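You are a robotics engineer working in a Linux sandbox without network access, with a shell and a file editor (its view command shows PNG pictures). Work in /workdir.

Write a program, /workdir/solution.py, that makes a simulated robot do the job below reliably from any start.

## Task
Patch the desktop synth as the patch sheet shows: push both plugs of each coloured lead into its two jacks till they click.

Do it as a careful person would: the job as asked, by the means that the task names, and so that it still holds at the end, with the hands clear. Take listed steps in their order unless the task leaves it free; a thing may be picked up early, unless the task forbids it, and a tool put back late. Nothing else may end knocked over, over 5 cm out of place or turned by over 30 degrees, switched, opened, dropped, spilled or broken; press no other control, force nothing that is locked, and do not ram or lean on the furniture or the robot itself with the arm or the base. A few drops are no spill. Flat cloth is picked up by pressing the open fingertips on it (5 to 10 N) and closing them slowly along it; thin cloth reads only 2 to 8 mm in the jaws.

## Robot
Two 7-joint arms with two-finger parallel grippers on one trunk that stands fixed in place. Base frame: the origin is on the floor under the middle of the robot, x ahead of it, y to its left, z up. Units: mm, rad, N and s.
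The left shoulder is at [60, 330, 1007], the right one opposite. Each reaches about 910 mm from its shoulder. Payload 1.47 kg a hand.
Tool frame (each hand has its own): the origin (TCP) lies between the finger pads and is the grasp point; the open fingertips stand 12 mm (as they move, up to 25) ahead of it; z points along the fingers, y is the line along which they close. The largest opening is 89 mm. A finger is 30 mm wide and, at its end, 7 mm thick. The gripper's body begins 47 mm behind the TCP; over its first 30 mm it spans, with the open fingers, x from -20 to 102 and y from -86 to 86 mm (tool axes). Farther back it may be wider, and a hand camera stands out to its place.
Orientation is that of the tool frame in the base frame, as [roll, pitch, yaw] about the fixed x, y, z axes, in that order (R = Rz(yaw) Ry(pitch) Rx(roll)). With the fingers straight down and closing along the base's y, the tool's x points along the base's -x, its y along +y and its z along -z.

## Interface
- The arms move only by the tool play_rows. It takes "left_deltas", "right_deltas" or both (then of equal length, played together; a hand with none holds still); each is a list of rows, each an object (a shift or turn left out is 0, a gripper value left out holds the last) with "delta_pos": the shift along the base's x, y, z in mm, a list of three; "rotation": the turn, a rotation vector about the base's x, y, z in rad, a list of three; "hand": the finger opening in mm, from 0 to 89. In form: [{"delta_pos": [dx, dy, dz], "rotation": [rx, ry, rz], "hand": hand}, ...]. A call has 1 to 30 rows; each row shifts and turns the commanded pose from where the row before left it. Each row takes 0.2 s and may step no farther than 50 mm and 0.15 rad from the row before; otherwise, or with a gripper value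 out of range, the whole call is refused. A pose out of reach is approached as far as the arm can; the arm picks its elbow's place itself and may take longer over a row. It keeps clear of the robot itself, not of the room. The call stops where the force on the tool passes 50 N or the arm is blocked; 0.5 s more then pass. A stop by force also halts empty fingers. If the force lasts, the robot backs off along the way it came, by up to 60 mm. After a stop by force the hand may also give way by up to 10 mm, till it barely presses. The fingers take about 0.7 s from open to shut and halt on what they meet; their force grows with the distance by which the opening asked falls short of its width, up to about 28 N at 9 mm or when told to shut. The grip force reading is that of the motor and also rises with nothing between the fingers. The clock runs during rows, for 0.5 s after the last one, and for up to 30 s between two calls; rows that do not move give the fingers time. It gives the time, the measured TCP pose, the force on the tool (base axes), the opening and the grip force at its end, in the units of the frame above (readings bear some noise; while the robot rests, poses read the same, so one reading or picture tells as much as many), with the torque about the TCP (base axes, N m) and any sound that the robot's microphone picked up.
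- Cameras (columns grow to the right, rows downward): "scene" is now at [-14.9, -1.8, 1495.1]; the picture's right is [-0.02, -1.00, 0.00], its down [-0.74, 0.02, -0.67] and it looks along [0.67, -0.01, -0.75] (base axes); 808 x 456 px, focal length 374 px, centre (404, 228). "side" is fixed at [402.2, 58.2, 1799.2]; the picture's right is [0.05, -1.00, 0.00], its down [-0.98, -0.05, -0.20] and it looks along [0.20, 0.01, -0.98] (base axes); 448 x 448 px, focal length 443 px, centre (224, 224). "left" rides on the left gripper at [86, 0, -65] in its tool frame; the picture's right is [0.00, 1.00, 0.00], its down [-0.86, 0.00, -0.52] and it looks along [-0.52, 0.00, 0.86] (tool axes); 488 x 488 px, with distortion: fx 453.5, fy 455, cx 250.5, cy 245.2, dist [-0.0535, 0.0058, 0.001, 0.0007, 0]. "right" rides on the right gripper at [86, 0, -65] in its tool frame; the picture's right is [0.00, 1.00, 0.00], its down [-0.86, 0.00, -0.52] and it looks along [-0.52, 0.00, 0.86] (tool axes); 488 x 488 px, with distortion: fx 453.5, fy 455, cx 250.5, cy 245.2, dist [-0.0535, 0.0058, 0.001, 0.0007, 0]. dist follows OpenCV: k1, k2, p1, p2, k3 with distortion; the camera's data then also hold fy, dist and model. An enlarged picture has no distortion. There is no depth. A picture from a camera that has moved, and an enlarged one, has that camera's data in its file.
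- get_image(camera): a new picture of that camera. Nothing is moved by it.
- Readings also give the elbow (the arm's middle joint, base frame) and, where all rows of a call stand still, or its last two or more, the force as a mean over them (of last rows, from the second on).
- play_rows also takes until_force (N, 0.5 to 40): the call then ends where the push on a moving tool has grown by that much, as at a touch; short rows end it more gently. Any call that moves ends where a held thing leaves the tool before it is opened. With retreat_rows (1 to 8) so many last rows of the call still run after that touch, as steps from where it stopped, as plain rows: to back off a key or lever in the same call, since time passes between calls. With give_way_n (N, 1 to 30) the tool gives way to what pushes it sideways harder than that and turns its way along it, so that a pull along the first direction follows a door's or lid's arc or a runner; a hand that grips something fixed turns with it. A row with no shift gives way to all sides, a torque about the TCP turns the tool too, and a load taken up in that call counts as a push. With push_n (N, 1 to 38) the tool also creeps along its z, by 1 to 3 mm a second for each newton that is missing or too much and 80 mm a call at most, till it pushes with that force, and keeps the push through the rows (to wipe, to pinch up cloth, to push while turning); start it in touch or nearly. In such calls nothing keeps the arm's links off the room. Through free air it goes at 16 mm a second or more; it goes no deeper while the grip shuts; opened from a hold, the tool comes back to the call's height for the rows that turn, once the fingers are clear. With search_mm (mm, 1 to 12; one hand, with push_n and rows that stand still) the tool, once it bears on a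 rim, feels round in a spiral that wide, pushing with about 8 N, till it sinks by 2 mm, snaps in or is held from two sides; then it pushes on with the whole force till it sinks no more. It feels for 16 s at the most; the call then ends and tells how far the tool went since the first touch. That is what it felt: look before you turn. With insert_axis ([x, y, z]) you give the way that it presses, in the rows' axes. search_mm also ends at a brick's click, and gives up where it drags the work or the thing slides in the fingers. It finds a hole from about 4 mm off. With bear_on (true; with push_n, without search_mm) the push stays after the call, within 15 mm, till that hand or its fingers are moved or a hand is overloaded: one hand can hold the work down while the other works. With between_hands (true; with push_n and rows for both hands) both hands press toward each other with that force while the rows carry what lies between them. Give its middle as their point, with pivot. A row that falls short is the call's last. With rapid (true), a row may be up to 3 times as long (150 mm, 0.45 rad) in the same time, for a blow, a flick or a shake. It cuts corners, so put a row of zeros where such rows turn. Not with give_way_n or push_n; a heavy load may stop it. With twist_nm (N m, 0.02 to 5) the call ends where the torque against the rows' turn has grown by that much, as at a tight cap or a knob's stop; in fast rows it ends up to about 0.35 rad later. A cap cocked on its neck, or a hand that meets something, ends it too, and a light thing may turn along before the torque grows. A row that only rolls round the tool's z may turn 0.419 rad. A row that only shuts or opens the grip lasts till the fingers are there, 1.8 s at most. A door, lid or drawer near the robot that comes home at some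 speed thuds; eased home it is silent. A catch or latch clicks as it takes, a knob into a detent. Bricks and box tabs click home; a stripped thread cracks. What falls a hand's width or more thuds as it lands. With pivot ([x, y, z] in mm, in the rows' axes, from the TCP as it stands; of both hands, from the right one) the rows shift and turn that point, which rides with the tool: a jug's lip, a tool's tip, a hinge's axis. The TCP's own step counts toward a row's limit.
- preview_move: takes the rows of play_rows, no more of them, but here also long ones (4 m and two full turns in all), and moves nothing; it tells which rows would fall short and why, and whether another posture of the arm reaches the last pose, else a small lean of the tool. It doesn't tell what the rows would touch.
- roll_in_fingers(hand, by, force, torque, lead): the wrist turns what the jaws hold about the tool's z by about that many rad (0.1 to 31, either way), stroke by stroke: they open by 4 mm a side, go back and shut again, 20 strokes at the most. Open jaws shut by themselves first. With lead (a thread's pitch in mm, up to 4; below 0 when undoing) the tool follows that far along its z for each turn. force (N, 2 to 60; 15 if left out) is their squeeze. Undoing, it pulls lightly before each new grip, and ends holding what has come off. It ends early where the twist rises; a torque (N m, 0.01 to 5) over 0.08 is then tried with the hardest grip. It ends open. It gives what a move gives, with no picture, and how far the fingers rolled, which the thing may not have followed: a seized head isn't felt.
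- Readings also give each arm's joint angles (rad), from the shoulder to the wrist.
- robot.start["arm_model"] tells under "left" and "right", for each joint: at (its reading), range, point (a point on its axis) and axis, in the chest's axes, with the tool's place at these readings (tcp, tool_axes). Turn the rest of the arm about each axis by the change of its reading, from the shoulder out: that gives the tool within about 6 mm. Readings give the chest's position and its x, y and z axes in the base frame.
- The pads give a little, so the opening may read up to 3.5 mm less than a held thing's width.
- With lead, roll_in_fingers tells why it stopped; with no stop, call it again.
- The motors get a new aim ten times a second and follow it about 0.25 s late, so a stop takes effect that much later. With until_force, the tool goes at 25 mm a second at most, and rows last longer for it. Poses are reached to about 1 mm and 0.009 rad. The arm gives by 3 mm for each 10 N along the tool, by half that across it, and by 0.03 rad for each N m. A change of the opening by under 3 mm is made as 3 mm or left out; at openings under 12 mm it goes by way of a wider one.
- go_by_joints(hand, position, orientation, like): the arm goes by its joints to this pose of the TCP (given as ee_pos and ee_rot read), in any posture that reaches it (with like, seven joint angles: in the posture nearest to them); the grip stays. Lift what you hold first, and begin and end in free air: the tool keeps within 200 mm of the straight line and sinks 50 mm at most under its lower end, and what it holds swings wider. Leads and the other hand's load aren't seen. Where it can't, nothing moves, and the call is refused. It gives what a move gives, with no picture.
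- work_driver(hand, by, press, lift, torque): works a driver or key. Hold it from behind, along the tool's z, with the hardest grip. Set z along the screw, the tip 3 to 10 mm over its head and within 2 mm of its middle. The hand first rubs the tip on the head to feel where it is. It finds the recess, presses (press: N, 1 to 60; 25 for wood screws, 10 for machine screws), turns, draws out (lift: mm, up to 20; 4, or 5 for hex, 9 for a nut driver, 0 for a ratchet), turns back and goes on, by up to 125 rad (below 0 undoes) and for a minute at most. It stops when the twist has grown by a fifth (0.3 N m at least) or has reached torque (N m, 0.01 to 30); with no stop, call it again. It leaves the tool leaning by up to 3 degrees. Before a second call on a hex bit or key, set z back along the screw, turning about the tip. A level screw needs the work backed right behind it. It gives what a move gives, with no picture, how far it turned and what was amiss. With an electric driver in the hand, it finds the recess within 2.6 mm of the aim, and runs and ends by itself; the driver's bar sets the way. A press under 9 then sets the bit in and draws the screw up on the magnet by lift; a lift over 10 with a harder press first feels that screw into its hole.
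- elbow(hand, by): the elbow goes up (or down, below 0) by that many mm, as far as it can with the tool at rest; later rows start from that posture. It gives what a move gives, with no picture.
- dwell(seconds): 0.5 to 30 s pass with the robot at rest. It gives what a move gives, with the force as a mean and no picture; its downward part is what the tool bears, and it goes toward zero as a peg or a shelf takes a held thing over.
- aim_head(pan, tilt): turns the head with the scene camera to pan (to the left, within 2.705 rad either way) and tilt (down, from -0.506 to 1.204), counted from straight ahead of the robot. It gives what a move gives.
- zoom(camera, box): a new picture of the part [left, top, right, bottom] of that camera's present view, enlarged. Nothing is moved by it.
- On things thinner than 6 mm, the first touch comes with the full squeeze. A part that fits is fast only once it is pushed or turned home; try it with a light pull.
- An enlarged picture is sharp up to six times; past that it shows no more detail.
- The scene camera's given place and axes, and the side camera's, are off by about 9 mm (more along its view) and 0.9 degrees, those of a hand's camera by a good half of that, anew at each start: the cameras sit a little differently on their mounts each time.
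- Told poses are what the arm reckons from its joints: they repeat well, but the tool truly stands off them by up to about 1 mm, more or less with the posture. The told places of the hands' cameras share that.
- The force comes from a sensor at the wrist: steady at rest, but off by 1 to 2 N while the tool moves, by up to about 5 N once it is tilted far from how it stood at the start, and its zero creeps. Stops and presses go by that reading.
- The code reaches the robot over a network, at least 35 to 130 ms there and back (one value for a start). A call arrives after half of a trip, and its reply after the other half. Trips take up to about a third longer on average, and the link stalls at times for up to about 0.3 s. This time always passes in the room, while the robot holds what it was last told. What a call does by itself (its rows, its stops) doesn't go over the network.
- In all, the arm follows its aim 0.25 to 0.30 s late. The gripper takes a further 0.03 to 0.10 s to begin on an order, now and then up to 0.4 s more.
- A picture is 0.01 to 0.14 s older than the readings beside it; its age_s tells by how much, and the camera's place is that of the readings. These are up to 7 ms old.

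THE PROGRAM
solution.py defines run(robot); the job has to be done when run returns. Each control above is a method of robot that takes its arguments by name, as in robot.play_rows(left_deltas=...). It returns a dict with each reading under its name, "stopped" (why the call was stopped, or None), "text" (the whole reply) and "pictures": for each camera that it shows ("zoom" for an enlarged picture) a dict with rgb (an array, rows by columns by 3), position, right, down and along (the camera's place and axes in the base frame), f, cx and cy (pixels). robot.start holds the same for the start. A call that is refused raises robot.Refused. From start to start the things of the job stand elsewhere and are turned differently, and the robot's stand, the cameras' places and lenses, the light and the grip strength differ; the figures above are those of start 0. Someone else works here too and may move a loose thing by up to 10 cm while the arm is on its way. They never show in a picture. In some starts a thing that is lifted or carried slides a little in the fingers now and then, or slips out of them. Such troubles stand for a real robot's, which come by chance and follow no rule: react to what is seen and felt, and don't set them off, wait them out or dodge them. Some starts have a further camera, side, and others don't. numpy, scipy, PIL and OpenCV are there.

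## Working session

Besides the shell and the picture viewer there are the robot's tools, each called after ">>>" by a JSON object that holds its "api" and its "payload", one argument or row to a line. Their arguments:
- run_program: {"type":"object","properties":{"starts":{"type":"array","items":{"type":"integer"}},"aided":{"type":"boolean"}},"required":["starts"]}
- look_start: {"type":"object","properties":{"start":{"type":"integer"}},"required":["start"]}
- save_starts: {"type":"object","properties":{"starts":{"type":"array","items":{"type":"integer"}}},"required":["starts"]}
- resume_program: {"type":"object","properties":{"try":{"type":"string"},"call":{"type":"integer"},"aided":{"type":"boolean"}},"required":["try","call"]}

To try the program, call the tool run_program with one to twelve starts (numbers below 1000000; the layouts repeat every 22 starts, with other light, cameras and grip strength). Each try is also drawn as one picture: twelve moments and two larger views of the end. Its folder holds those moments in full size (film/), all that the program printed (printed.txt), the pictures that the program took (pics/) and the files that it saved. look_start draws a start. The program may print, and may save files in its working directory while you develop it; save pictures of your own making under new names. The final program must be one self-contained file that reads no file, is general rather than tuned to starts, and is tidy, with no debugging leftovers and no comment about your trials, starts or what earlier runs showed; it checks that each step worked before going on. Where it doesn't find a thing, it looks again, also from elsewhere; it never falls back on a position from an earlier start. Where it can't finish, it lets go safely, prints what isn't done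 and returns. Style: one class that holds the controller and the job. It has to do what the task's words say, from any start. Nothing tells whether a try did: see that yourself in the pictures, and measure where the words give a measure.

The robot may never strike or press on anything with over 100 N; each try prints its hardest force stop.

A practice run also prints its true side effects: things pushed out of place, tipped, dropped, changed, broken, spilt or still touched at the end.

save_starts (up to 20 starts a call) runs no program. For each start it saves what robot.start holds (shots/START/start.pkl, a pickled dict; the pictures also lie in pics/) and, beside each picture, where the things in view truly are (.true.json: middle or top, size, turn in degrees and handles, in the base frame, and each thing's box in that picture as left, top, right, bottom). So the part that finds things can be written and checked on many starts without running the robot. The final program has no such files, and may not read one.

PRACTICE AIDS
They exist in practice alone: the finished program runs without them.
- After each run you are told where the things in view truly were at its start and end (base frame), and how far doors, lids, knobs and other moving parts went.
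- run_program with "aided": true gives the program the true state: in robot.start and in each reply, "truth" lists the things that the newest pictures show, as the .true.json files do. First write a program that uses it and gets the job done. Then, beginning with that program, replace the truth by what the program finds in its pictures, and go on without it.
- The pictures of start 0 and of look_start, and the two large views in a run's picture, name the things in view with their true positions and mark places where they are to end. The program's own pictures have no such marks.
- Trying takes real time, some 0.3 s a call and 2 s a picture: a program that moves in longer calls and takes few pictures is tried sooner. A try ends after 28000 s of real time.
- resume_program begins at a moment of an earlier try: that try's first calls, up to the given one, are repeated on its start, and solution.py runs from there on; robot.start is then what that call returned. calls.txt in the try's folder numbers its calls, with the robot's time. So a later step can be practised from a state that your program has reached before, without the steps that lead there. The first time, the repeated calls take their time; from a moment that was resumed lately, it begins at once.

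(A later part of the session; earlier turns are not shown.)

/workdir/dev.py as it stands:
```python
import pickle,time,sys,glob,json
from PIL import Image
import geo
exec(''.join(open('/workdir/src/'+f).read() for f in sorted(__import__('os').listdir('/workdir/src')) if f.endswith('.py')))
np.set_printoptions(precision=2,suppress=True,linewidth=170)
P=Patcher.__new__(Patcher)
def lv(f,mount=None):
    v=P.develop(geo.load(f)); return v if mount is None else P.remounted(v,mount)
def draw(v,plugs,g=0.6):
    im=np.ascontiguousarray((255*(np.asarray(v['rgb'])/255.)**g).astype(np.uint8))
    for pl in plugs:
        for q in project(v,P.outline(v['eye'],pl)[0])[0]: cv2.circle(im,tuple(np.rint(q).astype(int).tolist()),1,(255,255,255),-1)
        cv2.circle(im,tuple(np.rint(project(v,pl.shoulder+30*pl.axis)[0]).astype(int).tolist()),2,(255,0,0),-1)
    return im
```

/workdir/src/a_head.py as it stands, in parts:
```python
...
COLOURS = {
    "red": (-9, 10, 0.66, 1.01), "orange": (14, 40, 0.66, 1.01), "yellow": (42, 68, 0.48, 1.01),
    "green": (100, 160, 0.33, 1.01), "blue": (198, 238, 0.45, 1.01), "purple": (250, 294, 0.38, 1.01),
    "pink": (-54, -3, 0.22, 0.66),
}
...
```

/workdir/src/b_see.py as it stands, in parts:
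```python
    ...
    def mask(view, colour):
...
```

>>> {"api": "run_program", "payload": {
  "starts": [0,6,9,10,14,21]
}}

```text
start 0: the program ran to its end; ended at 37 s after 28 calls; force stops 0; side effects: none; picture: runs/010_start0/film.png
truly, at the start (base frame, mm): red patch lead middle [769.0, -237.0, 733.0]; red patch plug middle [682.0, -211.0, 737.0], turned -45.0 degrees; red patch plug middle [680.0, -255.0, 737.0], turned 68.0 degrees; orange patch lead middle [820.0, 361.0, 733.0]; orange patch plug middle [733.0, 390.0, 737.0], turned -66.0 degrees; orange patch plug middle [730.0, 346.0, 737.0], turned 21.0 degrees; yellow patch lead middle [567.0, -243.0, 733.0]; yellow patch plug middle [583.0, -153.0, 737.0], turned -12.0 degrees; yellow patch plug middle [539.0, -157.0, 737.0], turned -41.0 degrees; green patch lead middle [586.0, 274.0, 733.0]; green patch plug middle [537.0, 197.0, 737.0], turned -2.0 degrees; green patch plug middle [579.0, 184.0, 737.0], turned 146.0 degrees; blue patch lead middle [810.0, 272.0, 733.0]; blue patch plug middle [721.0, 286.0, 737.0], turned -68.0 degrees; blue patch plug middle [725.0, 242.0, 737.0], turned 78.0 degrees; purple patch lead middle [541.0, -117.0, 733.0]
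truly, at the end (base frame, mm): red patch lead middle [769.0, -237.0, 733.0]; red patch plug middle [682.0, -211.0, 737.0], turned -45.0 degrees; red patch plug middle [680.0, -255.0, 737.0], turned 68.0 degrees; orange patch lead middle [820.0, 361.0, 733.0]; orange patch plug middle [733.0, 390.0, 737.0], turned -66.0 degrees; orange patch plug middle [730.0, 346.0, 737.0], turned 21.0 degrees; yellow patch lead middle [567.0, -243.0, 733.0]; yellow patch plug middle [583.0, -153.0, 737.0], turned -12.0 degrees; yellow patch plug middle [539.0, -157.0, 737.0], turned -41.0 degrees; green patch lead middle [586.0, 274.0, 733.0]; green patch plug middle [537.0, 197.0, 737.0], turned -2.0 degrees; green patch plug middle [579.0, 184.0, 737.0], turned 146.0 degrees; blue patch lead middle [810.0, 272.0, 733.0]; blue patch plug middle [721.0, 286.0, 737.0], turned -68.0 degrees; blue patch plug middle [725.0, 242.0, 737.0], turned 78.0 degrees; purple patch lead middle [541.0, -117.0, 733.0]
l's z of: [2.618, -4.538]"]
   23.9 jacks 6 [672.89  18.86 787.7   -0.07] [-0.11  1.39 -3.63 -0.01  0.   -0.  ] 0.08
   25.2    . l 3 {} off [ 0.23  0.29 -0.7 ] F [-0.3, -0.1, 0.4] q [ 0.07  0.59  0.26  1.43  0.8   0.94 -1.29]  ["left joints allow a turn about the tool's z of: [2.618, -4.363]"]
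   28.4    . l 0 joints off [-0.62 -0.12 -0.4 ] F [0.9, 0.5, 0.8] q [-0.37  0.75  1.08  2.44  0.14 -1.18 -0.69]  []
   30.1    . l 6 {} off [ 0.18  0.18 -0.03] F [1.0, 0.4, 0.9] q [-0.19  1.13  0.81  2.29 -0.12 -1.37 -0.73]  ["left joints allow a turn about the tool's z of: [4.887, -4.887]"]
   30.1 jacks 10 [673.32  18.58 789.18  -0.07] [ 0.07  0.93 -4.87 -0.    0.   -0.  ] 0.14
   31.9    . l 0 joints off [-0.17  0.08 -0.18] F [0.8, 0.5, 0.8] q [ 0.37  0.43  0.01  2.54  0.   -0.98 -0.01]  []
   31.9 jacks 13 [673.38  18.47 789.43  -0.07] [ 0.15  0.82 -5.04 -0.    0.   -0.  ] 0.14
   33.2    . l 3 {} off [-0.87 -0.12 -0.53] F [0.7, 0.4, 0.6] q [ 0.36  0.13  0.02  2.58  0.01 -0.72 -0.01]  ["left joints allow a turn about the tool's z of: [3.142, -3.142]"]
   36.4    . l 0 joints off [-0.59 -0.06  0.  ] F [-0.2, 0.1, -0.1] q [-0.56 -0.36 -0.02  2.03 -0.01  1.47  0.01]  []
   36.4 survey red [(np.float64(0.93), array([225.,  24., -51.])), (np.float64(0.86), array([271.,  28., -51.]))]
   36.4 survey orange [(np.float64(0.84), array([-220.,   27.,  -51.])), (np.float64(0.79), array([-200.,  -29.,  -51.])), (np.float64(0.78), array([-339.,   28.,  -51.])), (np.float64(0.77), array([-383.,   22.,  -51.]))]
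   36.4 survey yellow [(np.float64(0.97), array([171., -77., -51.])), (np.float64(0.95), array([ 178., -123.,  -51.])), (np.float64(0.59), array([392., 168., -51.])), (np.float64(0.54), array([428., 163., -51.]))]
   36.4 survey green [(np.float64(0.93), array([-172., -152.,  -51.])), (np.float64(0.92), array([-164., -108.,  -51.])), (np.float64(0.46), array([-300., -123.,  -51.]))]
   36.4 survey blue [(np.float64(0.84), array([-276.,   27.,  -51.])), (np.float64(0.8), array([-234.,   27.,  -51.])), (np.float64(0.65), array([ 468., -113.,  -51.])), (np.float64(0.64), array([ 383., -188.,  -51.]))]
   36.4 survey purple [(np.float64(1.0), array([  52., -111.,  -51.])), (np.float64(0.95), array([  56., -155.,  -51.])), (np.float64(0.44), array([155., -70., -51.]))]
   36.4 survey pink [(np.float64(0.7), array([373., -32., -51.])), (np.float64(0.69), array([327., -32., -51.])), (np.float64(0.64), array([327.,  50., -51.])), (np.float64(0.62), array([381.,  92., -51.]))]

start 6: the program crashed; ended at 20 s after 16 calls; force stops 0; side effects: none; picture: runs/010_start6/film.png
truly, at the start (base frame, mm): red patch lead middle [849.0, -332.0, 733.0]; red patch plug middle [759.0, -317.0, 737.0], turned -22.0 degrees; red patch plug middle [763.0, -361.0, 737.0], turned 59.0 degrees; orange patch lead middle [681.0, 250.0, 733.0]; orange patch plug middle [600.0, 290.0, 737.0], turned -74.0 degrees; orange patch plug middle [590.0, 247.0, 737.0], turned 13.0 degrees; yellow patch lead middle [575.0, -306.0, 733.0]; yellow patch plug middle [585.0, -215.0, 737.0], turned -115.0 degrees; yellow patch plug middle [540.0, -222.0, 737.0], turned -73.0 degrees; green patch lead middle [586.0, 170.0, 733.0]; green patch plug middle [548.0, 88.0, 737.0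], turned 5.0 degrees; green patch plug middle [591.0, 80.0, 737.0], turned 154.0 degrees; blue patch lead middle [776.0, 177.0, 733.0]; blue patch plug middle [688.0, 198.0, 737.0], turned -72.0 degrees; blue patch plug middle [689.0, 154.0, 737.0], turned 74.0 degrees; purple patch lead middle [564.0, -173.0, 733.0]
truly, at the end (base frame, mm): red patch lead middle [849.0, -332.0, 733.0]; red patch plug middle [759.0, -317.0, 737.0], turned -22.0 degrees; red patch plug middle [763.0, -361.0, 737.0], turned 59.0 degrees; orange patch lead middle [681.0, 250.0, 733.0]; orange patch plug middle [600.0, 290.0, 737.0], turned -74.0 degrees; orange patch plug middle [590.0, 247.0, 737.0], turned 13.0 degrees; yellow patch lead middle [575.0, -306.0, 733.0]; yellow patch plug middle [585.0, -215.0, 737.0], turned -115.0 degrees; yellow patch plug middle [540.0, -222.0, 737.0], turned -73.0 degrees; green patch lead middle [586.0, 170.0, 733.0]; green patch plug middle [548.0, 88.0, 737.0], turned 5.0 degrees; green patch plug middle [591.0, 80.0, 737.0], turned 154.0 degrees; blue patch lead middle [776.0, 177.0, 733.0]; blue patch plug middle [688.0, 198.0, 737.0], turned -72.0 degrees; blue patch plug middle [689.0, 154.0, 737.0], turned 74.0 degrees; purple patch lead middle [564.0, -173.0, 733.0]
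 ]  []
   14.0 jacks 11 [662.29 -79.82 778.08   0.02] [-0.44 -1.   -2.13 -0.01  0.01  0.  ] 0.1
   16.7    . r 0 joints off [0.4  0.55 0.12] F [0.1, 1.9, -1.4] q [-0.02  0.55  0.25  1.65  0.92  0.85 -1.47]  []
   18.1    . r 3 {} off [ 0.2   0.15 -0.41] F [0.0, 1.8, -0.8] q [-0.02  0.6   0.26  1.66  0.95  0.81 -1.52]  ["right joints allow a turn about the tool's z of: [4.712, -2.618]"]
   18.1 jacks 7 [663.86 -81.13 779.4    0.02] [ 1.48 -2.21 -3.1  -0.01  0.01 -0.  ] 0.13
   19.5    . r 3 {} off [ 0.1   0.05 -0.7 ] F [0.1, 2.2, -1.2] q [-0.02  0.48  0.24  1.61  0.87  0.92 -1.37]  ["right joints allow a turn about the tool's z of: [4.538, -1.745]"]
Traceback (most recent call last):
  File "solution.py", line 569, in swing
    self.state = self.robot.go_by_joints(hand=hand, position=position.tolist(), orientation=orientation,
                 ~~~~~~~~~~~~~~~~~~~~~~~^^^^^^^^^^^^^^^^^^^^^^^^^^^^^^^^^^^^^^^^^^^^^^^^^^^^^^^^^^^^^^^^
Refused: it found no way there; nothing moved

During handling of the above exception, another exception occurred:

Traceback (most recent call last):
  File "solution.py", line 751, in run
    p.use(p.nearer_hand(p.synth[:3]))
    ~~~~~^^^^^^^^^^^^^^^^^^^^^^^^^^^^
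  File "solution.py", line 614, in use
    self.calibrate()
    ~~~~~~~~~~~~~~^^
  File "solution.py", line 669, in calibrate
    view = view if station is None else self.look(self.place([station[0], 20, 0]), *station[1:])
                                        ~~~~~~~~~^^^^^^^^^^^^^^^^^^^^^^^^^^^^^^^^^^^^^^^^^^^^^^^
  File "solution.py", line 652, in look
    self.travel(*pose, opening=OPEN)
    ~~~~~~~~~~~^^^^^^^^^^^^^^^^^^^^^
  File "solution.py", line 597, in travel
    self.swing(hand, end, rotation, last)
    ~~~~~~~~~~^^^^^^^^^^^^^^^^^^^^^^^^^^^
  File "solution.py", line 572, in swing
    raise Setback(f"the {hand} arm cannot get there: {refusal}")
<run_path>.Setback: the right arm cannot get there: it found no way there; nothing moved

start 9: the program crashed; ended at 31 s after 21 calls; force stops 0; side effects: none; picture: runs/010_start9/film.png
truly, at the start (base frame, mm): red patch lead middle [825.0, 279.0, 733.0]; red patch plug middle [748.0, 231.0, 737.0], turned 3.0 degrees; red patch plug middle [779.0, 200.0, 737.0], turned 117.0 degrees; orange patch lead middle [389.0, 717.0, 733.0]; orange patch plug middle [315.0, 660.0, 737.0], turned -30.0 degrees; orange patch plug middle [356.0, 634.0, 737.0], turned 131.0 degrees; yellow patch lead middle [634.0, 118.0, 733.0]; yellow patch plug middle [585.0, 195.0, 737.0], turned -105.0 degrees; yellow patch plug middle [555.0, 163.0, 737.0], turned -18.0 degrees; green patch lead middle [293.0, 505.0, 733.0]; green patch plug middle [323.0, 419.0, 737.0], turned 49.0 degrees; green patch plug middle [360.0, 443.0, 737.0], turned -162.0 degrees; blue patch lead middle [463.0, 673.0, 733.0]; blue patch plug middle [407.0, 605.0, 737.0], turned 144.0 degrees; blue patch plug middle [436.0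, 586.0, 737.0], turned -12.0 degrees; purple patch lead middle [516.0, 253.0, 733.0]
truly, at the end (base frame, mm): red patch lead middle [825.0, 279.0, 733.0]; red patch plug middle [748.0, 231.0, 737.0], turned 3.0 degrees; red patch plug middle [779.0, 200.0, 737.0], turned 117.0 degrees; orange patch lead middle [389.0, 717.0, 733.0]; orange patch plug middle [315.0, 660.0, 737.0], turned -30.0 degrees; orange patch plug middle [356.0, 634.0, 737.0], turned 131.0 degrees; yellow patch lead middle [634.0, 118.0, 733.0]; yellow patch plug middle [585.0, 195.0, 737.0], turned -105.0 degrees; yellow patch plug middle [555.0, 163.0, 737.0], turned -18.0 degrees; green patch lead middle [293.0, 505.0, 733.0]; green patch plug middle [323.0, 419.0, 737.0], turned 49.0 degrees; green patch plug middle [360.0, 443.0, 737.0], turned -162.0 degrees; blue patch lead middle [463.0, 673.0, 733.0]; blue patch plug middle [407.0, 605.0, 737.0], turned 144.0 degrees; blue patch plug middle [436.0, 586.0, 737.0], turned -12.0 degrees; purple patch lead middle [516.0, 253.0, 733.0]
 -0.    0.59  0.01]  []
   11.3 jacks 16 [551.13 363.21 785.54   0.83] [ 0.  0.  0. -0. -0.  0.] 0.04
   13.7    . l 0 joints off [ 0.55  0.42 -0.54] F [0.4, -0.1, -0.1] q [-0.1  -0.49  0.    2.62  0.01  0.38 -0.01]  []
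   13.7 jacks 14 [551.71 367.03 788.63   0.83] [-0.39 -1.51 -2.68  0.   -0.01  0.  ] 0.04
   16.8    . l 0 joints off [ 0.06 -0.    0.43] F [0.4, -0.4, -0.1] q [ 0.31 -0.07 -0.03  2.48 -1.13  0.95  1.87]  []
   16.8 jacks 8 [553.37 363.2  789.01   0.83] [ 3.4  -3.11 -2.81 -0.   -0.01  0.  ] 0.05
   17.8    . l 1 {} off [-0.64 -0.1   0.09] F [0.5, -0.4, -0.2] q [ 0.31 -0.14 -0.02  2.46 -1.07  0.99  1.78]  ["left joints allow a turn about the tool's z of: [4.712, -1.222]"]
   23.1    . l 0 joints off [-0.09 -0.14 -0.31] F [0.4, 0.0, 0.0] q [-0.75  0.13  0.1   2.35  1.45  1.23 -2.28]  []
   24.5    . l 4 {} off [0.01 0.16 0.06] F [0.4, 0.2, 0.0] q [-0.83  0.25  0.18  2.34  1.47  1.19 -2.39]  ["left joints allow a turn about the tool's z of: [0.524, -5.411]"]
   26.1    . l 4 {} off [-0.29 -0.04 -0.01] F [0.6, 0.2, -0.1] q [-0.82 -0.08  0.15  2.31  1.38  1.29 -2.02]  ["left joints allow a turn about the tool's z of: [1.047, -5.061]"]
   29.1    . l 0 joints off [ 0.18 -0.07  0.09] F [0.6, -0.2, -0.2] q [-0.01 -0.51  0.    3.01  0.01 -0.51  0.  ]  []
   30.9    . l 6 {} off [-0.12  0.53 -0.31] F [0.7, -0.3, 0.0] q [-0.01  0.27  0.    2.98  0.   -1.25  0.  ]  ["left joints allow a turn about the tool's z of: [4.887, -3.316]"]
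   30.9 jacks 11 [553.53 363.79 789.3    0.84] [ 3.24 -3.35 -2.97 -0.   -0.01 -0.01] 0.06
Traceback (most recent call last):
  File "solution.py", line 751, in run
    p.use(p.nearer_hand(p.synth[:3]))
    ~~~~~^^^^^^^^^^^^^^^^^^^^^^^^^^^^
  File "solution.py", line 614, in use
    self.calibrate()
    ~~~~~~~~~~~~~~^^
  File "solution.py", line 669, in calibrate
    view = view if station is None else self.look(self.place([station[0], 20, 0]), *station[1:])
                                        ~~~~~~~~~^^^^^^^^^^^^^^^^^^^^^^^^^^^^^^^^^^^^^^^^^^^^^^^
  File "solution.py", line 652, in look
    self.travel(*pose, opening=OPEN)
    ~~~~~~~~~~~^^^^^^^^^^^^^^^^^^^^^
  File "solution.py", line 594, in travel
    raise Setback("there is no free way for the arm")
<run_path>.Setback: there is no free way for the arm

start 10: the program ran to its end; ended at 36 s after 28 calls; force stops 0; side effects: none; picture: runs/010_start10/film.png
truly, at the start (base frame, mm): red patch lead middle [727.0, -429.0, 733.0]; red patch plug middle [638.0, -412.0, 737.0], turned -40.0 degrees; red patch plug middle [640.0, -456.0, 737.0], turned 74.0 degrees; orange patch lead middle [716.0, 176.0, 733.0]; orange patch plug middle [626.0, 188.0, 737.0], turned -55.0 degrees; orange patch plug middle [631.0, 144.0, 737.0], turned 32.0 degrees; yellow patch lead middle [564.0, -467.0, 733.0]; yellow patch plug middle [570.0, -376.0, 737.0], turned -141.0 degrees; yellow patch plug middle [527.0, -384.0, 737.0], turned -55.0 degrees; green patch lead middle [553.0, 65.0, 733.0]; green patch plug middle [525.0, -21.0, 737.0], turned 12.0 degrees; green patch plug middle [569.0, -24.0, 737.0], turned 161.0 degrees; blue patch lead middle [726.0, 81.0, 733.0]; blue patch plug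 middle [635.0, 85.0, 737.0], turned -61.0 degrees; blue patch plug middle [644.0, 42.0, 737.0], turned 85.0 degrees; purple patch lead middle [589.0, -262.0, 733.0]
truly, at the end (base frame, mm): red patch lead middle [727.0, -429.0, 733.0]; red patch plug middle [638.0, -412.0, 737.0], turned -40.0 degrees; red patch plug middle [640.0, -456.0, 737.0], turned 74.0 degrees; orange patch lead middle [716.0, 176.0, 733.0]; orange patch plug middle [626.0, 188.0, 737.0], turned -55.0 degrees; orange patch plug middle [631.0, 144.0, 737.0], turned 32.0 degrees; yellow patch lead middle [564.0, -467.0, 733.0]; yellow patch plug middle [570.0, -376.0, 737.0], turned -141.0 degrees; yellow patch plug middle [527.0, -384.0, 737.0], turned -55.0 degrees; green patch lead middle [553.0, 65.0, 733.0]; green patch plug middle [525.0, -21.0, 737.0], turned 12.0 degrees; green patch plug middle [569.0, -24.0, 737.0], turned 161.0 degrees; blue patch lead middle [726.0, 81.0, 733.0]; blue patch plug middle [635.0, 85.0, 737.0], turned -61.0 degrees; blue patch plug middle [644.0, 42.0, 737.0], turned 85.0 degrees; purple patch lead middle [589.0, -262.0, 733.0]
 jacks 10 [ 677.02 -190.18  789.74    0.03] [-2.46 -0.5   7.08 -0.01 -0.   -0.01] 0.19
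   25.6    . r 2 {} off [-0.08 -0.14  0.16] F [0.0, -0.2, 0.0] q [ 0.6   0.29 -0.17  1.84 -0.96  0.95  1.47]  ["right joints allow a turn about the tool's z of: [1.571, -4.538]"]
   28.3    . r 0 joints off [ 0.09 -0.73 -0.24] F [-0.3, -1.2, -0.1] q [ 0.45  0.03 -0.33  2.72 -0.02 -0.76  0.02]  []
   30.1    . r 5 {} off [-0.01  0.37  0.16] F [-0.5, -1.3, -0.2] q [ 0.41  0.38 -0.3   2.68 -0.06 -1.06  0.13]  ["right joints allow a turn about the tool's z of: [5.061, -5.061]"]
   30.1 jacks 12 [ 676.74 -190.18  788.94    0.03] [-2.59 -0.35  7.83 -0.01 -0.   -0.01] 0.16
   31.3    . r 0 joints off [ 0.04  0.38 -0.03] F [-0.7, -1.5, 0.1] q [ 0.3   0.4   0.02  2.61  0.01 -1.02 -0.01]  []
   31.3 jacks 10 [ 676.61 -190.07  788.58    0.04] [-2.8  -0.33  8.13 -0.01 -0.   -0.01] 0.13
   32.3    . r 1 {} off [-0.26 -0.12 -0.68] F [-0.4, -1.6, -0.4] q [ 0.29  0.27  0.02  2.63  0.01 -0.92 -0.01]  ["right joints allow a turn about the tool's z of: [5.236, -5.236]"]
   35.9    . r 0 joints off [-0.87 -0.03  0.4 ] F [0.2, 0.1, 0.0] q [-0.72 -0.36 -0.01  2.03 -0.    1.48  0.  ]  []
   35.9 survey red [(np.float64(0.79), array([211., -68., -51.])), (np.float64(0.77), array([256., -76., -51.])), (np.float64(0.47), array([ 385., -216.,  -51.]))]
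   35.9 survey orange [(np.float64(0.88), array([-330.,  -64.,  -51.])), (np.float64(0.8), array([-374.,  -64.,  -51.])), (np.float64(0.67), array([-182.,  -63.,  -51.])), (np.float64(0.67), array([ 390., -136.,  -51.]))]
   35.9 survey yellow [(np.float64(0.94), array([ 174., -132.,  -51.])), (np.float64(0.94), array([ 180., -174.,  -51.])), (np.float64(0.64), array([390., 193., -51.])), (np.float64(0.53), array([ 321., -135.,  -51.]))]
   35.9 survey green [(np.float64(0.99), array([-166., -166.,  -51.])), (np.float64(0.95), array([-164., -127.,  -51.])), (np.float64(0.49), array([-289., -161.,  -51.]))]
   35.9 survey blue [(np.float64(0.85), array([-274.,  -62.,  -51.])), (np.float64(0.77), array([-230.,  -56.,  -51.])), (np.float64(0.67), array([ 383., -159.,  -51.])), (np.float64(0.65), array([ 444., -187.,  -51.]))]
   35.9 survey purple [(np.float64(0.95), array([ -13., -162.,  -51.])), (np.float64(0.92), array([ -29., -122.,  -51.]))]
   35.9 survey pink [(np.float64(0.76), array([340.,  -8., -51.])), (np.float64(0.68), array([293.,  -2., -51.])), (np.float64(0.66), array([313., 100., -51.])), (np.float64(0.66), array([366., 106., -51.]))]

start 14: the program crashed; ended at 43 s after 30 calls; force stops 0; side effects: none; picture: runs/010_start14/film.png
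truly, at the start (base frame, mm): red patch lead middle [738.0, -230.0, 733.0]; red patch plug middle [650.0, -208.0, 737.0], turned -51.0 degrees; red patch plug middle [650.0, -252.0, 737.0], turned 73.0 degrees; orange patch lead middle [799.0, 336.0, 733.0]; orange patch plug middle [733.0, 395.0, 737.0], turned 31.0 degrees; orange patch plug middle [704.0, 351.0, 737.0], turned 53.0 degrees; yellow patch lead middle [511.0, -205.0, 733.0]; yellow patch plug middle [569.0, -134.0, 737.0], turned -177.0 degrees; yellow patch plug middle [529.0, -116.0, 737.0], turned -90.0 degrees; green patch lead middle [537.0, 267.0, 733.0]; green patch plug middle [520.0, 178.0, 737.0], turned 19.0 degrees; green patch plug middle [564.0, 181.0, 737.0], turned 168.0 degrees; blue patch lead middle [815.0, 296.0, 739.0]; blue patch plug middle [734.0, 264.0, 737.0], turned -68.0 degrees; blue patch plug middle [758.0, 236.0, 738.0], turned -57.0 degrees; purple patch lead middle [574.0, -44.0, 733.0]
truly, at the end (base frame, mm): red patch lead middle [738.0, -230.0, 733.0]; red patch plug middle [650.0, -208.0, 737.0], turned -51.0 degrees; red patch plug middle [650.0, -252.0, 737.0], turned 73.0 degrees; orange patch lead middle [799.0, 336.0, 733.0]; orange patch plug middle [733.0, 395.0, 737.0], turned 31.0 degrees; orange patch plug middle [704.0, 351.0, 737.0], turned 53.0 degrees; yellow patch lead middle [511.0, -205.0, 733.0]; yellow patch plug middle [569.0, -134.0, 737.0], turned -177.0 degrees; yellow patch plug middle [529.0, -116.0, 737.0], turned -90.0 degrees; green patch lead middle [537.0, 267.0, 733.0]; green patch plug middle [520.0, 178.0, 737.0], turned 19.0 degrees; green patch plug middle [564.0, 181.0, 737.0], turned 168.0 degrees; blue patch lead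 middle [815.0, 296.0, 739.0]; blue patch plug middle [734.0, 264.0, 737.0], turned -68.0 degrees; blue patch plug middle [758.0, 236.0, 738.0], turned -57.0 degrees; purple patch lead middle [574.0, -44.0, 733.0]
04] F [-0.3, 0.9, -0.3] q [ 0.9   0.46 -0.24  1.77 -0.97  0.85  1.53]  []
   18.1    . l 3 {} off [-0.58  0.48 -0.7 ] F [-0.3, 0.9, -0.5] q [ 0.9   0.51 -0.25  1.78 -1.    0.81  1.59]  ["left joints allow a turn about the tool's z of: [4.712, -2.618]"]
   18.1 jacks 8 [653.78   7.6  782.37  -0.03] [ 0.08  3.89 -4.37  0.01 -0.   -0.  ] 0.06
   19.6    . l 3 {} off [ 0.12  0.58 -0.47] F [0.2, 1.0, -0.5] q [ 0.9   0.39 -0.22  1.73 -0.92  0.93  1.42]  ["left joints allow a turn about the tool's z of: [4.538, -2.793]"]
   23.5    . l 0 joints off [-0.38 -0.18  0.23] F [0.3, -0.1, 0.5] q [ 0.08  0.57  0.27  1.48  0.82  0.93 -1.32]  []
   25.3    . l 5 {} off [-0.08  0.22 -0.51] F [0.2, -0.1, 0.6] q [ 0.09  0.68  0.26  1.53  0.9   0.82 -1.46]  ["left joints allow a turn about the tool's z of: [2.618, -4.538]"]
   25.3 jacks 7 [655.95   8.51 787.63  -0.02] [-1.42  1.14 -8.6   0.01 -0.   -0.01] 0.07
   26.9    . l 3 {} off [ 0.02  0.12 -0.23] F [0.3, 0.3, 0.7] q [ 0.1   0.56  0.24  1.47  0.83  0.94 -1.31]  ["left joints allow a turn about the tool's z of: [2.618, -4.363]"]
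   30.9    . l 0 joints off [ 0.15 -0.   -1.13] F [0.2, 1.2, 0.4] q [-0.36  0.75  1.09  2.46  0.14 -1.2  -0.68]  []
   33.5    . l 6 {} off [-0.15 -0.   -0.06] F [0.0, 0.9, 0.4] q [-0.18  1.13  0.81  2.32 -0.12 -1.4  -0.74]  ["left joints allow a turn about the tool's z of: [4.887, -4.887]"]
   33.5 jacks 10 [656.5    8.43 789.78  -0.02] [ -1.59   0.83 -10.19   0.01  -0.    -0.02] 0.12
   35.6    . l 0 joints off [0.13 0.68 0.82] F [-0.1, 0.7, 0.0] q [ 0.4   0.4   0.    2.59  0.   -1.   -0.  ]  []
   35.6 jacks 13 [656.34   8.66 789.27  -0.01] [-1.74  1.03 -9.82  0.01 -0.   -0.02] 0.15
   37.6    . l 0 joints off [0.15 0.33 0.54] F [0.5, 1.8, 0.2] q [ 0.92  0.64 -0.05  2.02  0.89 -1.35 -0.35]  []
   39.9    . l 0 joints off [ 0.49 -0.11  0.17] F [0.3, 1.5, 0.3] q [ 1.02  0.84 -0.03  1.59  1.18 -1.37 -0.71]  []
   42.5    . l 0 joints off [0.06 0.11 0.67] F [0.2, 1.6, 0.2] q [ 0.73  0.51 -0.03  2.3   0.54 -1.4  -0.08]  []
Traceback (most recent call last):
  File "solution.py", line 750, in run
    p.find_patch()
    ~~~~~~~~~~~~^^
  File "solution.py", line 713, in find_patch
    raise Setback("the patch sheet could not be read")
<run_path>.Setback: the patch sheet could not be read

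start 21: the program ran to its end; ended at 40 s after 28 calls; force stops 0; side effects: none; picture: runs/010_start21/film.png
truly, at the start (base frame, mm): red patch lead middle [814.0, -301.0, 734.0]; red patch plug middle [724.0, -310.0, 737.0], turned -42.0 degrees; red patch plug middle [739.0, -351.0, 737.0], turned 118.0 degrees; orange patch lead middle [694.0, 283.0, 733.0]; orange patch plug middle [603.0, 278.0, 737.0], turned -45.0 degrees; orange patch plug middle [616.0, 236.0, 737.0], turned 42.0 degrees; yellow patch lead middle [605.0, -294.0, 733.0]; yellow patch plug middle [578.0, -207.0, 737.0], turned -104.0 degrees; yellow patch plug middle [540.0, -230.0, 737.0], turned -73.0 degrees; green patch lead middle [604.0, 168.0, 733.0]; green patch plug middle [541.0, 104.0, 737.0], turned -15.0 degrees; green patch plug middle [578.0, 81.0, 737.0], turned 134.0 degrees; blue patch lead middle [832.0, 156.0, 733.0]; blue patch plug middle [753.0, 201.0, 737.0], turned -89.0 degrees; blue patch plug middle [741.0, 158.0, 737.0], turned 57.0 degrees; purple patch lead middle [578.0, -142.0, 733.0]
truly, at the end (base frame, mm): red patch lead middle [814.0, -301.0, 734.0]; red patch plug middle [724.0, -310.0, 737.0], turned -42.0 degrees; red patch plug middle [739.0, -351.0, 737.0], turned 118.0 degrees; orange patch lead middle [694.0, 283.0, 733.0]; orange patch plug middle [603.0, 278.0, 737.0], turned -45.0 degrees; orange patch plug middle [616.0, 236.0, 737.0], turned 42.0 degrees; yellow patch lead middle [605.0, -294.0, 733.0]; yellow patch plug middle [578.0, -207.0, 737.0], turned -104.0 degrees; yellow patch plug middle [540.0, -230.0, 737.0], turned -73.0 degrees; green patch lead middle [604.0, 168.0, 733.0]; green patch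 plug middle [541.0, 104.0, 737.0], turned -15.0 degrees; green patch plug middle [578.0, 81.0, 737.0], turned 134.0 degrees; blue patch lead middle [832.0, 156.0, 733.0]; blue patch plug middle [753.0, 201.0, 737.0], turned -89.0 degrees; blue patch plug middle [741.0, 158.0, 737.0], turned 57.0 degrees; purple patch lead middle [578.0, -142.0, 733.0]
85.42  -0.01] [-3.86 -1.69  5.86 -0.    0.   -0.02] 0.39
   26.1    . r 2 {} off [-0.7   0.02 -0.82] F [-0.1, -0.3, -0.3] q [ 0.78  0.31 -0.17  1.82 -0.96  0.95  1.46]  ["right joints allow a turn about the tool's z of: [1.571, -4.538]"]
   28.9    . r 0 joints off [ 0.4  -0.39 -0.12] F [-0.6, -0.3, -0.3] q [ 0.49  0.07 -0.19  2.69 -0.01 -0.77  0.02]  []
   30.5    . r 5 {} off [-0.2  -0.09 -0.02] F [-0.4, -0.3, 0.0] q [ 0.46  0.4  -0.17  2.64 -0.02 -1.05  0.07]  ["right joints allow a turn about the tool's z of: [5.061, -5.061]"]
   30.5 jacks 13 [665.52 -72.97 787.99  -0.02] [-2.77 -1.64  3.61 -0.    0.   -0.  ] 0.29
   33.7    . r 0 joints off [ 0.22 -0.06  0.08] F [-0.4, -0.8, 0.2] q [-0.49  1.37  1.05  2.4  -0.18 -1.4  -1.1 ]  []
   33.7 jacks 8 [665.93 -73.39 789.03  -0.03] [-2.32 -1.48  2.77  0.    0.    0.  ] 0.35
   35.3    . r 4 {} off [-0.08 -0.46  0.27] F [-0.3, -0.3, -0.1] q [-0.64  1.08  1.4   2.52  0.2  -1.28 -1.11]  ["right joints allow a turn about the tool's z of: [5.236, -2.967]"]
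   39.3    . r 0 joints off [-0.27 -0.38  0.2 ] F [0.2, 0.0, 0.0] q [-0.73 -0.36  0.01  2.03  0.01  1.48 -0.01]  []
   39.3 survey red [(np.float64(0.95), array([226.,  68., -51.])), (np.float64(0.93), array([267.,  85., -51.]))]
   39.3 survey orange [(np.float64(0.96), array([-370.,  -62.,  -51.])), (np.float64(0.88), array([-328.,  -49.,  -51.])), (np.float64(0.83), array([-208.,  -16.,  -51.])), (np.float64(0.79), array([-216.,  203.,  -51.]))]
   39.3 survey yellow [(np.float64(0.81), array([ 147., -116.,  -51.])), (np.float64(0.79), array([122., -82., -51.])), (np.float64(0.53), array([189., -34., -51.])), (np.float64(0.46), array([260., -48., -51.]))]
   39.3 survey green [(np.float64(0.95), array([-164.,  -85.,  -51.])), (np.float64(0.93), array([-188., -125.,  -51.])), (np.float64(0.48), array([-305.,  -61.,  -51.]))]
   39.3 survey blue [(np.float64(0.95), array([-256.,   83.,  -51.])), (np.float64(0.74), array([-301.,   94.,  -51.])), (np.float64(0.68), array([ 469., -124.,  -51.])), (np.float64(0.64), array([ 363., -200.,  -51.]))]
   39.3 survey purple [(np.float64(0.95), array([ -26., -126.,  -51.])), (np.float64(0.94), array([-38., -86., -51.])), (np.float64(0.58), array([ 99., -53., -51.])), (np.float64(0.43), array([  64., -109.,  -51.]))]
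   39.3 survey pink [(np.float64(0.72), array([314., -15., -51.])), (np.float64(0.7), array([344.,  15., -51.])), (np.float64(0.61), array([268., 101., -51.])), (np.float64(0.58), array([228.,  73., -51.]))]
```

```bash
cd /workdir; for d in $(ls -d runs/* | tail -6); do echo == $d; grep -v '    \.' $d/printed.txt | cut -c1-260; done; grep '    \.' $d/printed.txt | cut -c1-200
```

```text
== runs/010_start0
    7.3 synth 0.87 [667.14  24.41 800.    -0.06]
    7.3 patch {'red': (2, 8), 'orange': (0, 9), 'yellow': (1, 10), 'green': (5, 12), 'blue': (3, 14), 'purple': (7, 13), 'pink': (6, 15)}
   11.7 jacks 16 [677.56  17.41 786.2   -0.07] [-0. -0.  0. -0.  0. -0.] 0.05
   13.4 jacks 15 [673.42  18.37 785.5   -0.07] [-0.1   1.07 -1.51 -0.01  0.   -0.  ] 0.05
   17.2 jacks 10 [672.45  18.64 787.12  -0.07] [ 0.07  1.8  -3.23 -0.01  0.   -0.  ] 0.06
   23.9 jacks 6 [672.89  18.86 787.7   -0.07] [-0.11  1.39 -3.63 -0.01  0.   -0.  ] 0.08
   30.1 jacks 10 [673.32  18.58 789.18  -0.07] [ 0.07  0.93 -4.87 -0.    0.   -0.  ] 0.14
   31.9 jacks 13 [673.38  18.47 789.43  -0.07] [ 0.15  0.82 -5.04 -0.    0.   -0.  ] 0.14
   36.4 survey red [(np.float64(0.93), array([225.,  24., -51.])), (np.float64(0.86), array([271.,  28., -51.]))]
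   36.4 survey orange [(np.float64(0.84), array([-220.,   27.,  -51.])), (np.float64(0.79), array([-200.,  -29.,  -51.])), (np.float64(0.78), array([-339.,   28.,  -51.])), (np.float64(0.77), array([-383.,   22.,  -51.]))]
   36.4 survey yellow [(np.float64(0.97), array([171., -77., -51.])), (np.float64(0.95), array([ 178., -123.,  -51.])), (np.float64(0.59), array([392., 168., -51.])), (np.float64(0.54), array([428., 163., -51.]))]
   36.4 survey green [(np.float64(0.93), array([-172., -152.,  -51.])), (np.float64(0.92), array([-164., -108.,  -51.])), (np.float64(0.46), array([-300., -123.,  -51.]))]
   36.4 survey blue [(np.float64(0.84), array([-276.,   27.,  -51.])), (np.float64(0.8), array([-234.,   27.,  -51.])), (np.float64(0.65), array([ 468., -113.,  -51.])), (np.float64(0.64), array([ 383., -188.,  -51.]))]
   36.4 survey purple [(np.float64(1.0), array([  52., -111.,  -51.])), (np.float64(0.95), array([  56., -155.,  -51.])), (np.float64(0.44), array([155., -70., -51.]))]
   36.4 survey pink [(np.float64(0.7), array([373., -32., -51.])), (np.float64(0.69), array([327., -32., -51.])), (np.float64(0.64), array([327.,  50., -51.])), (np.float64(0.62), array([381.,  92., -51.]))]
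== runs/010_start10
    7.4 synth 0.89 [ 671.23 -192.98  770.      0.05]
    7.4 patch {'red': (2, 8), 'orange': (0, 9), 'yellow': (1, 10), 'green': (5, 12), 'blue': (3, 14), 'purple': (7, 13), 'pink': (6, 15)}
   12.0 jacks 14 [ 676.17 -193.62  796.99    0.03] [ 0. -0. -0. -0.  0. -0.] 0.06
   13.8 jacks 14 [ 675.85 -194.41  795.76    0.02] [ 0.02  0.68  0.7  -0.    0.    0.  ] 0.09
   17.6 jacks 8 [ 677.02 -190.42  794.06    0.02] [-3.52 -1.14  2.9  -0.01  0.    0.  ] 0.09
   24.3 jacks 10 [ 677.02 -190.18  789.74    0.03] [-2.46 -0.5   7.08 -0.01 -0.   -0.01] 0.19
   30.1 jacks 12 [ 676.74 -190.18  788.94    0.03] [-2.59 -0.35  7.83 -0.01 -0.   -0.01] 0.16
   31.3 jacks 10 [ 676.61 -190.07  788.58    0.04] [-2.8  -0.33  8.13 -0.01 -0.   -0.01] 0.13
   35.9 survey red [(np.float64(0.79), array([211., -68., -51.])), (np.float64(0.77), array([256., -76., -51.])), (np.float64(0.47), array([ 385., -216.,  -51.]))]
   35.9 survey orange [(np.float64(0.88), array([-330.,  -64.,  -51.])), (np.float64(0.8), array([-374.,  -64.,  -51.])), (np.float64(0.67), array([-182.,  -63.,  -51.])), (np.float64(0.67), array([ 390., -136.,  -51.]))]
   35.9 survey yellow [(np.float64(0.94), array([ 174., -132.,  -51.])), (np.float64(0.94), array([ 180., -174.,  -51.])), (np.float64(0.64), array([390., 193., -51.])), (np.float64(0.53), array([ 321., -135.,  -51.]))]
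   35.9 survey green [(np.float64(0.99), array([-166., -166.,  -51.])), (np.float64(0.95), array([-164., -127.,  -51.])), (np.float64(0.49), array([-289., -161.,  -51.]))]
   35.9 survey blue [(np.float64(0.85), array([-274.,  -62.,  -51.])), (np.float64(0.77), array([-230.,  -56.,  -51.])), (np.float64(0.67), array([ 383., -159.,  -51.])), (np.float64(0.65), array([ 444., -187.,  -51.]))]
   35.9 survey purple [(np.float64(0.95), array([ -13., -162.,  -51.])), (np.float64(0.92), array([ -29., -122.,  -51.]))]
   35.9 survey pink [(np.float64(0.76), array([340.,  -8., -51.])), (np.float64(0.68), array([293.,  -2., -51.])), (np.float64(0.66), array([313., 100., -51.])), (np.float64(0.66), array([366., 106., -51.]))]
== runs/010_start14
    7.3 synth 0.87 [665.15  19.13 790.    -0.03]
   12.1 jacks 16 [657.08   4.79 779.15  -0.04] [-0. -0. -0.  0.  0. -0.] 0.05
   14.1 jacks 15 [658.32   5.22 780.26  -0.03] [-0.31 -0.83 -0.58  0.    0.   -0.  ] 0.05
   18.1 jacks 8 [653.78   7.6  782.37  -0.03] [ 0.08  3.89 -4.37  0.01 -0.   -0.  ] 0.06
   25.3 jacks 7 [655.95   8.51 787.63  -0.02] [-1.42  1.14 -8.6   0.01 -0.   -0.01] 0.07
   33.5 jacks 10 [656.5    8.43 789.78  -0.02] [ -1.59   0.83 -10.19   0.01  -0.    -0.02] 0.12
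   35.6 jacks 13 [656.34   8.66 789.27  -0.01] [-1.74  1.03 -9.82  0.01 -0.   -0.02] 0.15
Traceback (most recent call last):
  File "solution.py", line 750, in run
    p.find_patch()
    ~~~~~~~~~~~~^^
  File "solution.py", line 713, in find_patch
    raise Setback("the patch sheet could not be read")
<run_path>.Setback: the patch sheet could not be read
== runs/010_start21
    7.4 synth 0.88 [655.38 -58.32 810.    -0.04]
    7.4 patch {'red': (2, 8), 'orange': (0, 9), 'yellow': (1, 10), 'green': (5, 12), 'blue': (3, 14), 'purple': (7, 13), 'pink': (6, 15)}
   12.0 jacks 16 [663.42 -74.67 790.96  -0.02] [ 0. -0.  0.  0. -0.  0.] 0.03
   13.9 jacks 12 [662.8  -79.91 791.21  -0.03] [-0.27  1.34 -1.68 -0.    0.01  0.01] 0.17
   17.9 jacks 7 [663.76 -73.65 791.86  -0.04] [-5.77 -1.52 -0.72 -0.    0.01  0.01] 0.17
   24.9 jacks 10 [664.68 -72.68 785.42  -0.01] [-3.86 -1.69  5.86 -0.    0.   -0.02] 0.39
   30.5 jacks 13 [665.52 -72.97 787.99  -0.02] [-2.77 -1.64  3.61 -0.    0.   -0.  ] 0.29
   33.7 jacks 8 [665.93 -73.39 789.03  -0.03] [-2.32 -1.48  2.77  0.    0.    0.  ] 0.35
   39.3 survey red [(np.float64(0.95), array([226.,  68., -51.])), (np.float64(0.93), array([267.,  85., -51.]))]
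   39.3 survey orange [(np.float64(0.96), array([-370.,  -62.,  -51.])), (np.float64(0.88), array([-328.,  -49.,  -51.])), (np.float64(0.83), array([-208.,  -16.,  -51.])), (np.float64(0.79), array([-216.,  203.,  -51.]))]
   39.3 survey yellow [(np.float64(0.81), array([ 147., -116.,  -51.])), (np.float64(0.79), array([122., -82., -51.])), (np.float64(0.53), array([189., -34., -51.])), (np.float64(0.46), array([260., -48., -51.]))]
   39.3 survey green [(np.float64(0.95), array([-164.,  -85.,  -51.])), (np.float64(0.93), array([-188., -125.,  -51.])), (np.float64(0.48), array([-305.,  -61.,  -51.]))]
   39.3 survey blue [(np.float64(0.95), array([-256.,   83.,  -51.])), (np.float64(0.74), array([-301.,   94.,  -51.])), (np.float64(0.68), array([ 469., -124.,  -51.])), (np.float64(0.64), array([ 363., -200.,  -51.]))]
   39.3 survey purple [(np.float64(0.95), array([ -26., -126.,  -51.])), (np.float64(0.94), array([-38., -86., -51.])), (np.float64(0.58), array([ 99., -53., -51.])), (np.float64(0.43), array([  64., -109.,  -51.]))]
   39.3 survey pink [(np.float64(0.72), array([314., -15., -51.])), (np.float64(0.7), array([344.,  15., -51.])), (np.float64(0.61), array([268., 101., -51.])), (np.float64(0.58), array([228.,  73., -51.]))]
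== runs/010_start6
    7.1 synth 0.88 [674.27 -46.84 810.     0.03]
    7.1 patch {'red': (2, 8), 'orange': (0, 9), 'yellow': (1, 10), 'green': (5, 12), 'blue': (3, 14), 'purple': (7, 13), 'pink': (6, 15)}
   11.9 jacks 13 [665.96 -74.15 776.92   0.02] [ 0. -0.  0. -0.  0. -0.] 0.08
   14.0 jacks 11 [662.29 -79.82 778.08   0.02] [-0.44 -1.   -2.13 -0.01  0.01  0.  ] 0.1
   18.1 jacks 7 [663.86 -81.13 779.4    0.02] [ 1.48 -2.21 -3.1  -0.01  0.01 -0.  ] 0.13
Traceback (most recent call last):
  File "solution.py", line 569, in swing
    self.state = self.robot.go_by_joints(hand=hand, position=position.tolist(), orientation=orientation,
                 ~~~~~~~~~~~~~~~~~~~~~~~^^^^^^^^^^^^^^^^^^^^^^^^^^^^^^^^^^^^^^^^^^^^^^^^^^^^^^^^^^^^^^^^
Refused: it found no way there; nothing moved

During handling of the above exception, another exception occurred:

Traceback (most recent call last):
  File "solution.py", line 751, in run
    p.use(p.nearer_hand(p.synth[:3]))
    ~~~~~^^^^^^^^^^^^^^^^^^^^^^^^^^^^
  File "solution.py", line 614, in use
    self.calibrate()
    ~~~~~~~~~~~~~~^^
  File "solution.py", line 669, in calibrate
    view = view if station is None else self.look(self.place([station[0], 20, 0]), *station[1:])
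                                        ~~~~~~~~~^^^^^^^^^^^^^^^^^^^^^^^^^^^^^^^^^^^^^^^^^^^^^^^
  File "solution.py", line 652, in look
    self.travel(*pose, opening=OPEN)
    ~~~~~~~~~~~^^^^^^^^^^^^^^^^^^^^^
  File "solution.py", line 597, in travel
    self.swing(hand, end, rotation, last)
    ~~~~~~~~~~^^^^^^^^^^^^^^^^^^^^^^^^^^^
  File "solution.py", line 572, in swing
    raise Setback(f"the {hand} arm cannot get there: {refusal}")
<run_path>.Setback: the right arm cannot get there: it found no way there; nothing moved
== runs/010_start9
    7.4 synth 0.88 [542.77 374.87 810.     0.83]
    7.4 patch {'red': (2, 8), 'orange': (0, 9), 'yellow': (1, 10), 'green': (5, 12), 'blue': (3, 14), 'purple': (7, 13), 'pink': (6, 15)}
   11.3 jacks 16 [551.13 363.21 785.54   0.83] [ 0.  0.  0. -0. -0.  0.] 0.04
   13.7 jacks 14 [551.71 367.03 788.63   0.83] [-0.39 -1.51 -2.68  0.   -0.01  0.  ] 0.04
   16.8 jacks 8 [553.37 363.2  789.01   0.83] [ 3.4  -3.11 -2.81 -0.   -0.01  0.  ] 0.05
   30.9 jacks 11 [553.53 363.79 789.3    0.84] [ 3.24 -3.35 -2.97 -0.   -0.01 -0.01] 0.06
Traceback (most recent call last):
  File "solution.py", line 751, in run
    p.use(p.nearer_hand(p.synth[:3]))
    ~~~~~^^^^^^^^^^^^^^^^^^^^^^^^^^^^
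  File "solution.py", line 614, in use
    self.calibrate()
    ~~~~~~~~~~~~~~^^
  File "solution.py", line 669, in calibrate
    view = view if station is None else self.look(self.place([station[0], 20, 0]), *station[1:])
                                        ~~~~~~~~~^^^^^^^^^^^^^^^^^^^^^^^^^^^^^^^^^^^^^^^^^^^^^^^
  File "solution.py", line 652, in look
    self.travel(*pose, opening=OPEN)
    ~~~~~~~~~~~^^^^^^^^^^^^^^^^^^^^^
  File "solution.py", line 594, in travel
    raise Setback("there is no free way for the arm")
<run_path>.Setback: there is no free way for the arm
    3.5    . l 0 joints off [0.04 0.18 0.5 ] F [0.1, -0.2, 0.0] q [-1.13 -0.36 -0.02  2.03 -0.01  1.48  0.01]  []
    7.4    . r 0 joints off [-0.2 -0.2 -0.1] F [0.0, -0.1, 0.0] q [-0.07 -0.36  0.02  2.03  0.01  1.47 -0.01]  []
   11.3    . l 0 joints off [ 0.11  0.23 -0.13] F [0.4, 0.0, -0.2] q [-0.14 -1.32  0.    2.9  -0.    0.59  0.01]  []
   13.7    . l 0 joints off [ 0.55  0.42 -0.54] F [0.4, -0.1, -0.1] q [-0.1  -0.49  0.    2.62  0.01  0.38 -0.01]  []
   16.8    . l 0 joints off [ 0.06 -0.    0.43] F [0.4, -0.4, -0.1] q [ 0.31 -0.07 -0.03  2.48 -1.13  0.95  1.87]  []
   17.8    . l 1 {} off [-0.64 -0.1   0.09] F [0.5, -0.4, -0.2] q [ 0.31 -0.14 -0.02  2.46 -1.07  0.99  1.78]  ["left joints allow a turn about the tool's z of: [4.712, -1.222]"]
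   23.1    . l 0 joints off [-0.09 -0.14 -0.31] F [0.4, 0.0, 0.0] q [-0.75  0.13  0.1   2.35  1.45  1.23 -2.28]  []
   24.5    . l 4 {} off [0.01 0.16 0.06] F [0.4, 0.2, 0.0] q [-0.83  0.25  0.18  2.34  1.47  1.19 -2.39]  ["left joints allow a turn about the tool's z of: [0.524, -5.411]"]
   26.1    . l 4 {} off [-0.29 -0.04 -0.01] F [0.6, 0.2, -0.1] q [-0.82 -0.08  0.15  2.31  1.38  1.29 -2.02]  ["left joints allow a turn about the tool's z of: [1.047, -5.061]"]
   29.1    . l 0 joints off [ 0.18 -0.07  0.09] F [0.6, -0.2, -0.2] q [-0.01 -0.51  0.    3.01  0.01 -0.51  0.  ]  []
   30.9    . l 6 {} off [-0.12  0.53 -0.31] F [0.7, -0.3, 0.0] q [-0.01  0.27  0.    2.98  0.   -1.25  0.  ]  ["left joints allow a turn about the tool's z of: [4.887, -3.316]"]
```

```bash
cd /workdir; ls runs/010_start14/pics runs/010_start10/pics | grep png | tr '\n' ' '; cat > t.py <<'EOF'
from dev import *
PAL=dict(red=(255,0,0),orange=(255,140,0),yellow=(255,255,0),green=(0,255,0),blue=(0,80,255),purple=(150,0,255),pink=(255,150,220))
def masks(v):
    o=np.zeros(v['grey'].shape+(3,),np.uint8)
    for c in COLOURS: o[P.mask(v,c)>0]=PAL[c]
    return o
if __name__=='__main__':
    rows=[]
    for f in sys.argv[1:]:
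        v=lv(f); im=np.hstack([v['rgb'],masks(v)]); rows.append(cv2.resize(im,(1600,im.shape[0]*1600//im.shape[1])))
    Image.fromarray(np.vstack(rows)).save('v/a.png')
EOF
cp t.py masks.py; python3 masks.py $(ls runs/010_start14/pics/*zoom.png | sed -n 2p) $(ls runs/010_start10/pics/*zoom.png | tail -1) $(ls runs/010_start0/pics/*zoom.png | tail -1)
```

```text
000_left.png 000_right.png 000_scene.png 000_side.png 004_scene.png 005_scene.png 006_zoom.png 007_scene.png 008_zoom.png 010_right.png 013_right.png 016_right.png 021_right.png 026_right.png 028_right.png 032_scene.png 033_zoom.png 000_left.png 000_right.png 000_scene.png 000_side.png 004_scene.png 005_scene.png 006_zoom.png 007_scene.png 008_zoom.png 010_left.png 013_left.png 016_left.png 022_left.png 027_left.png 029_left.png 032_left.png 034_left.png 036_left.png 
```

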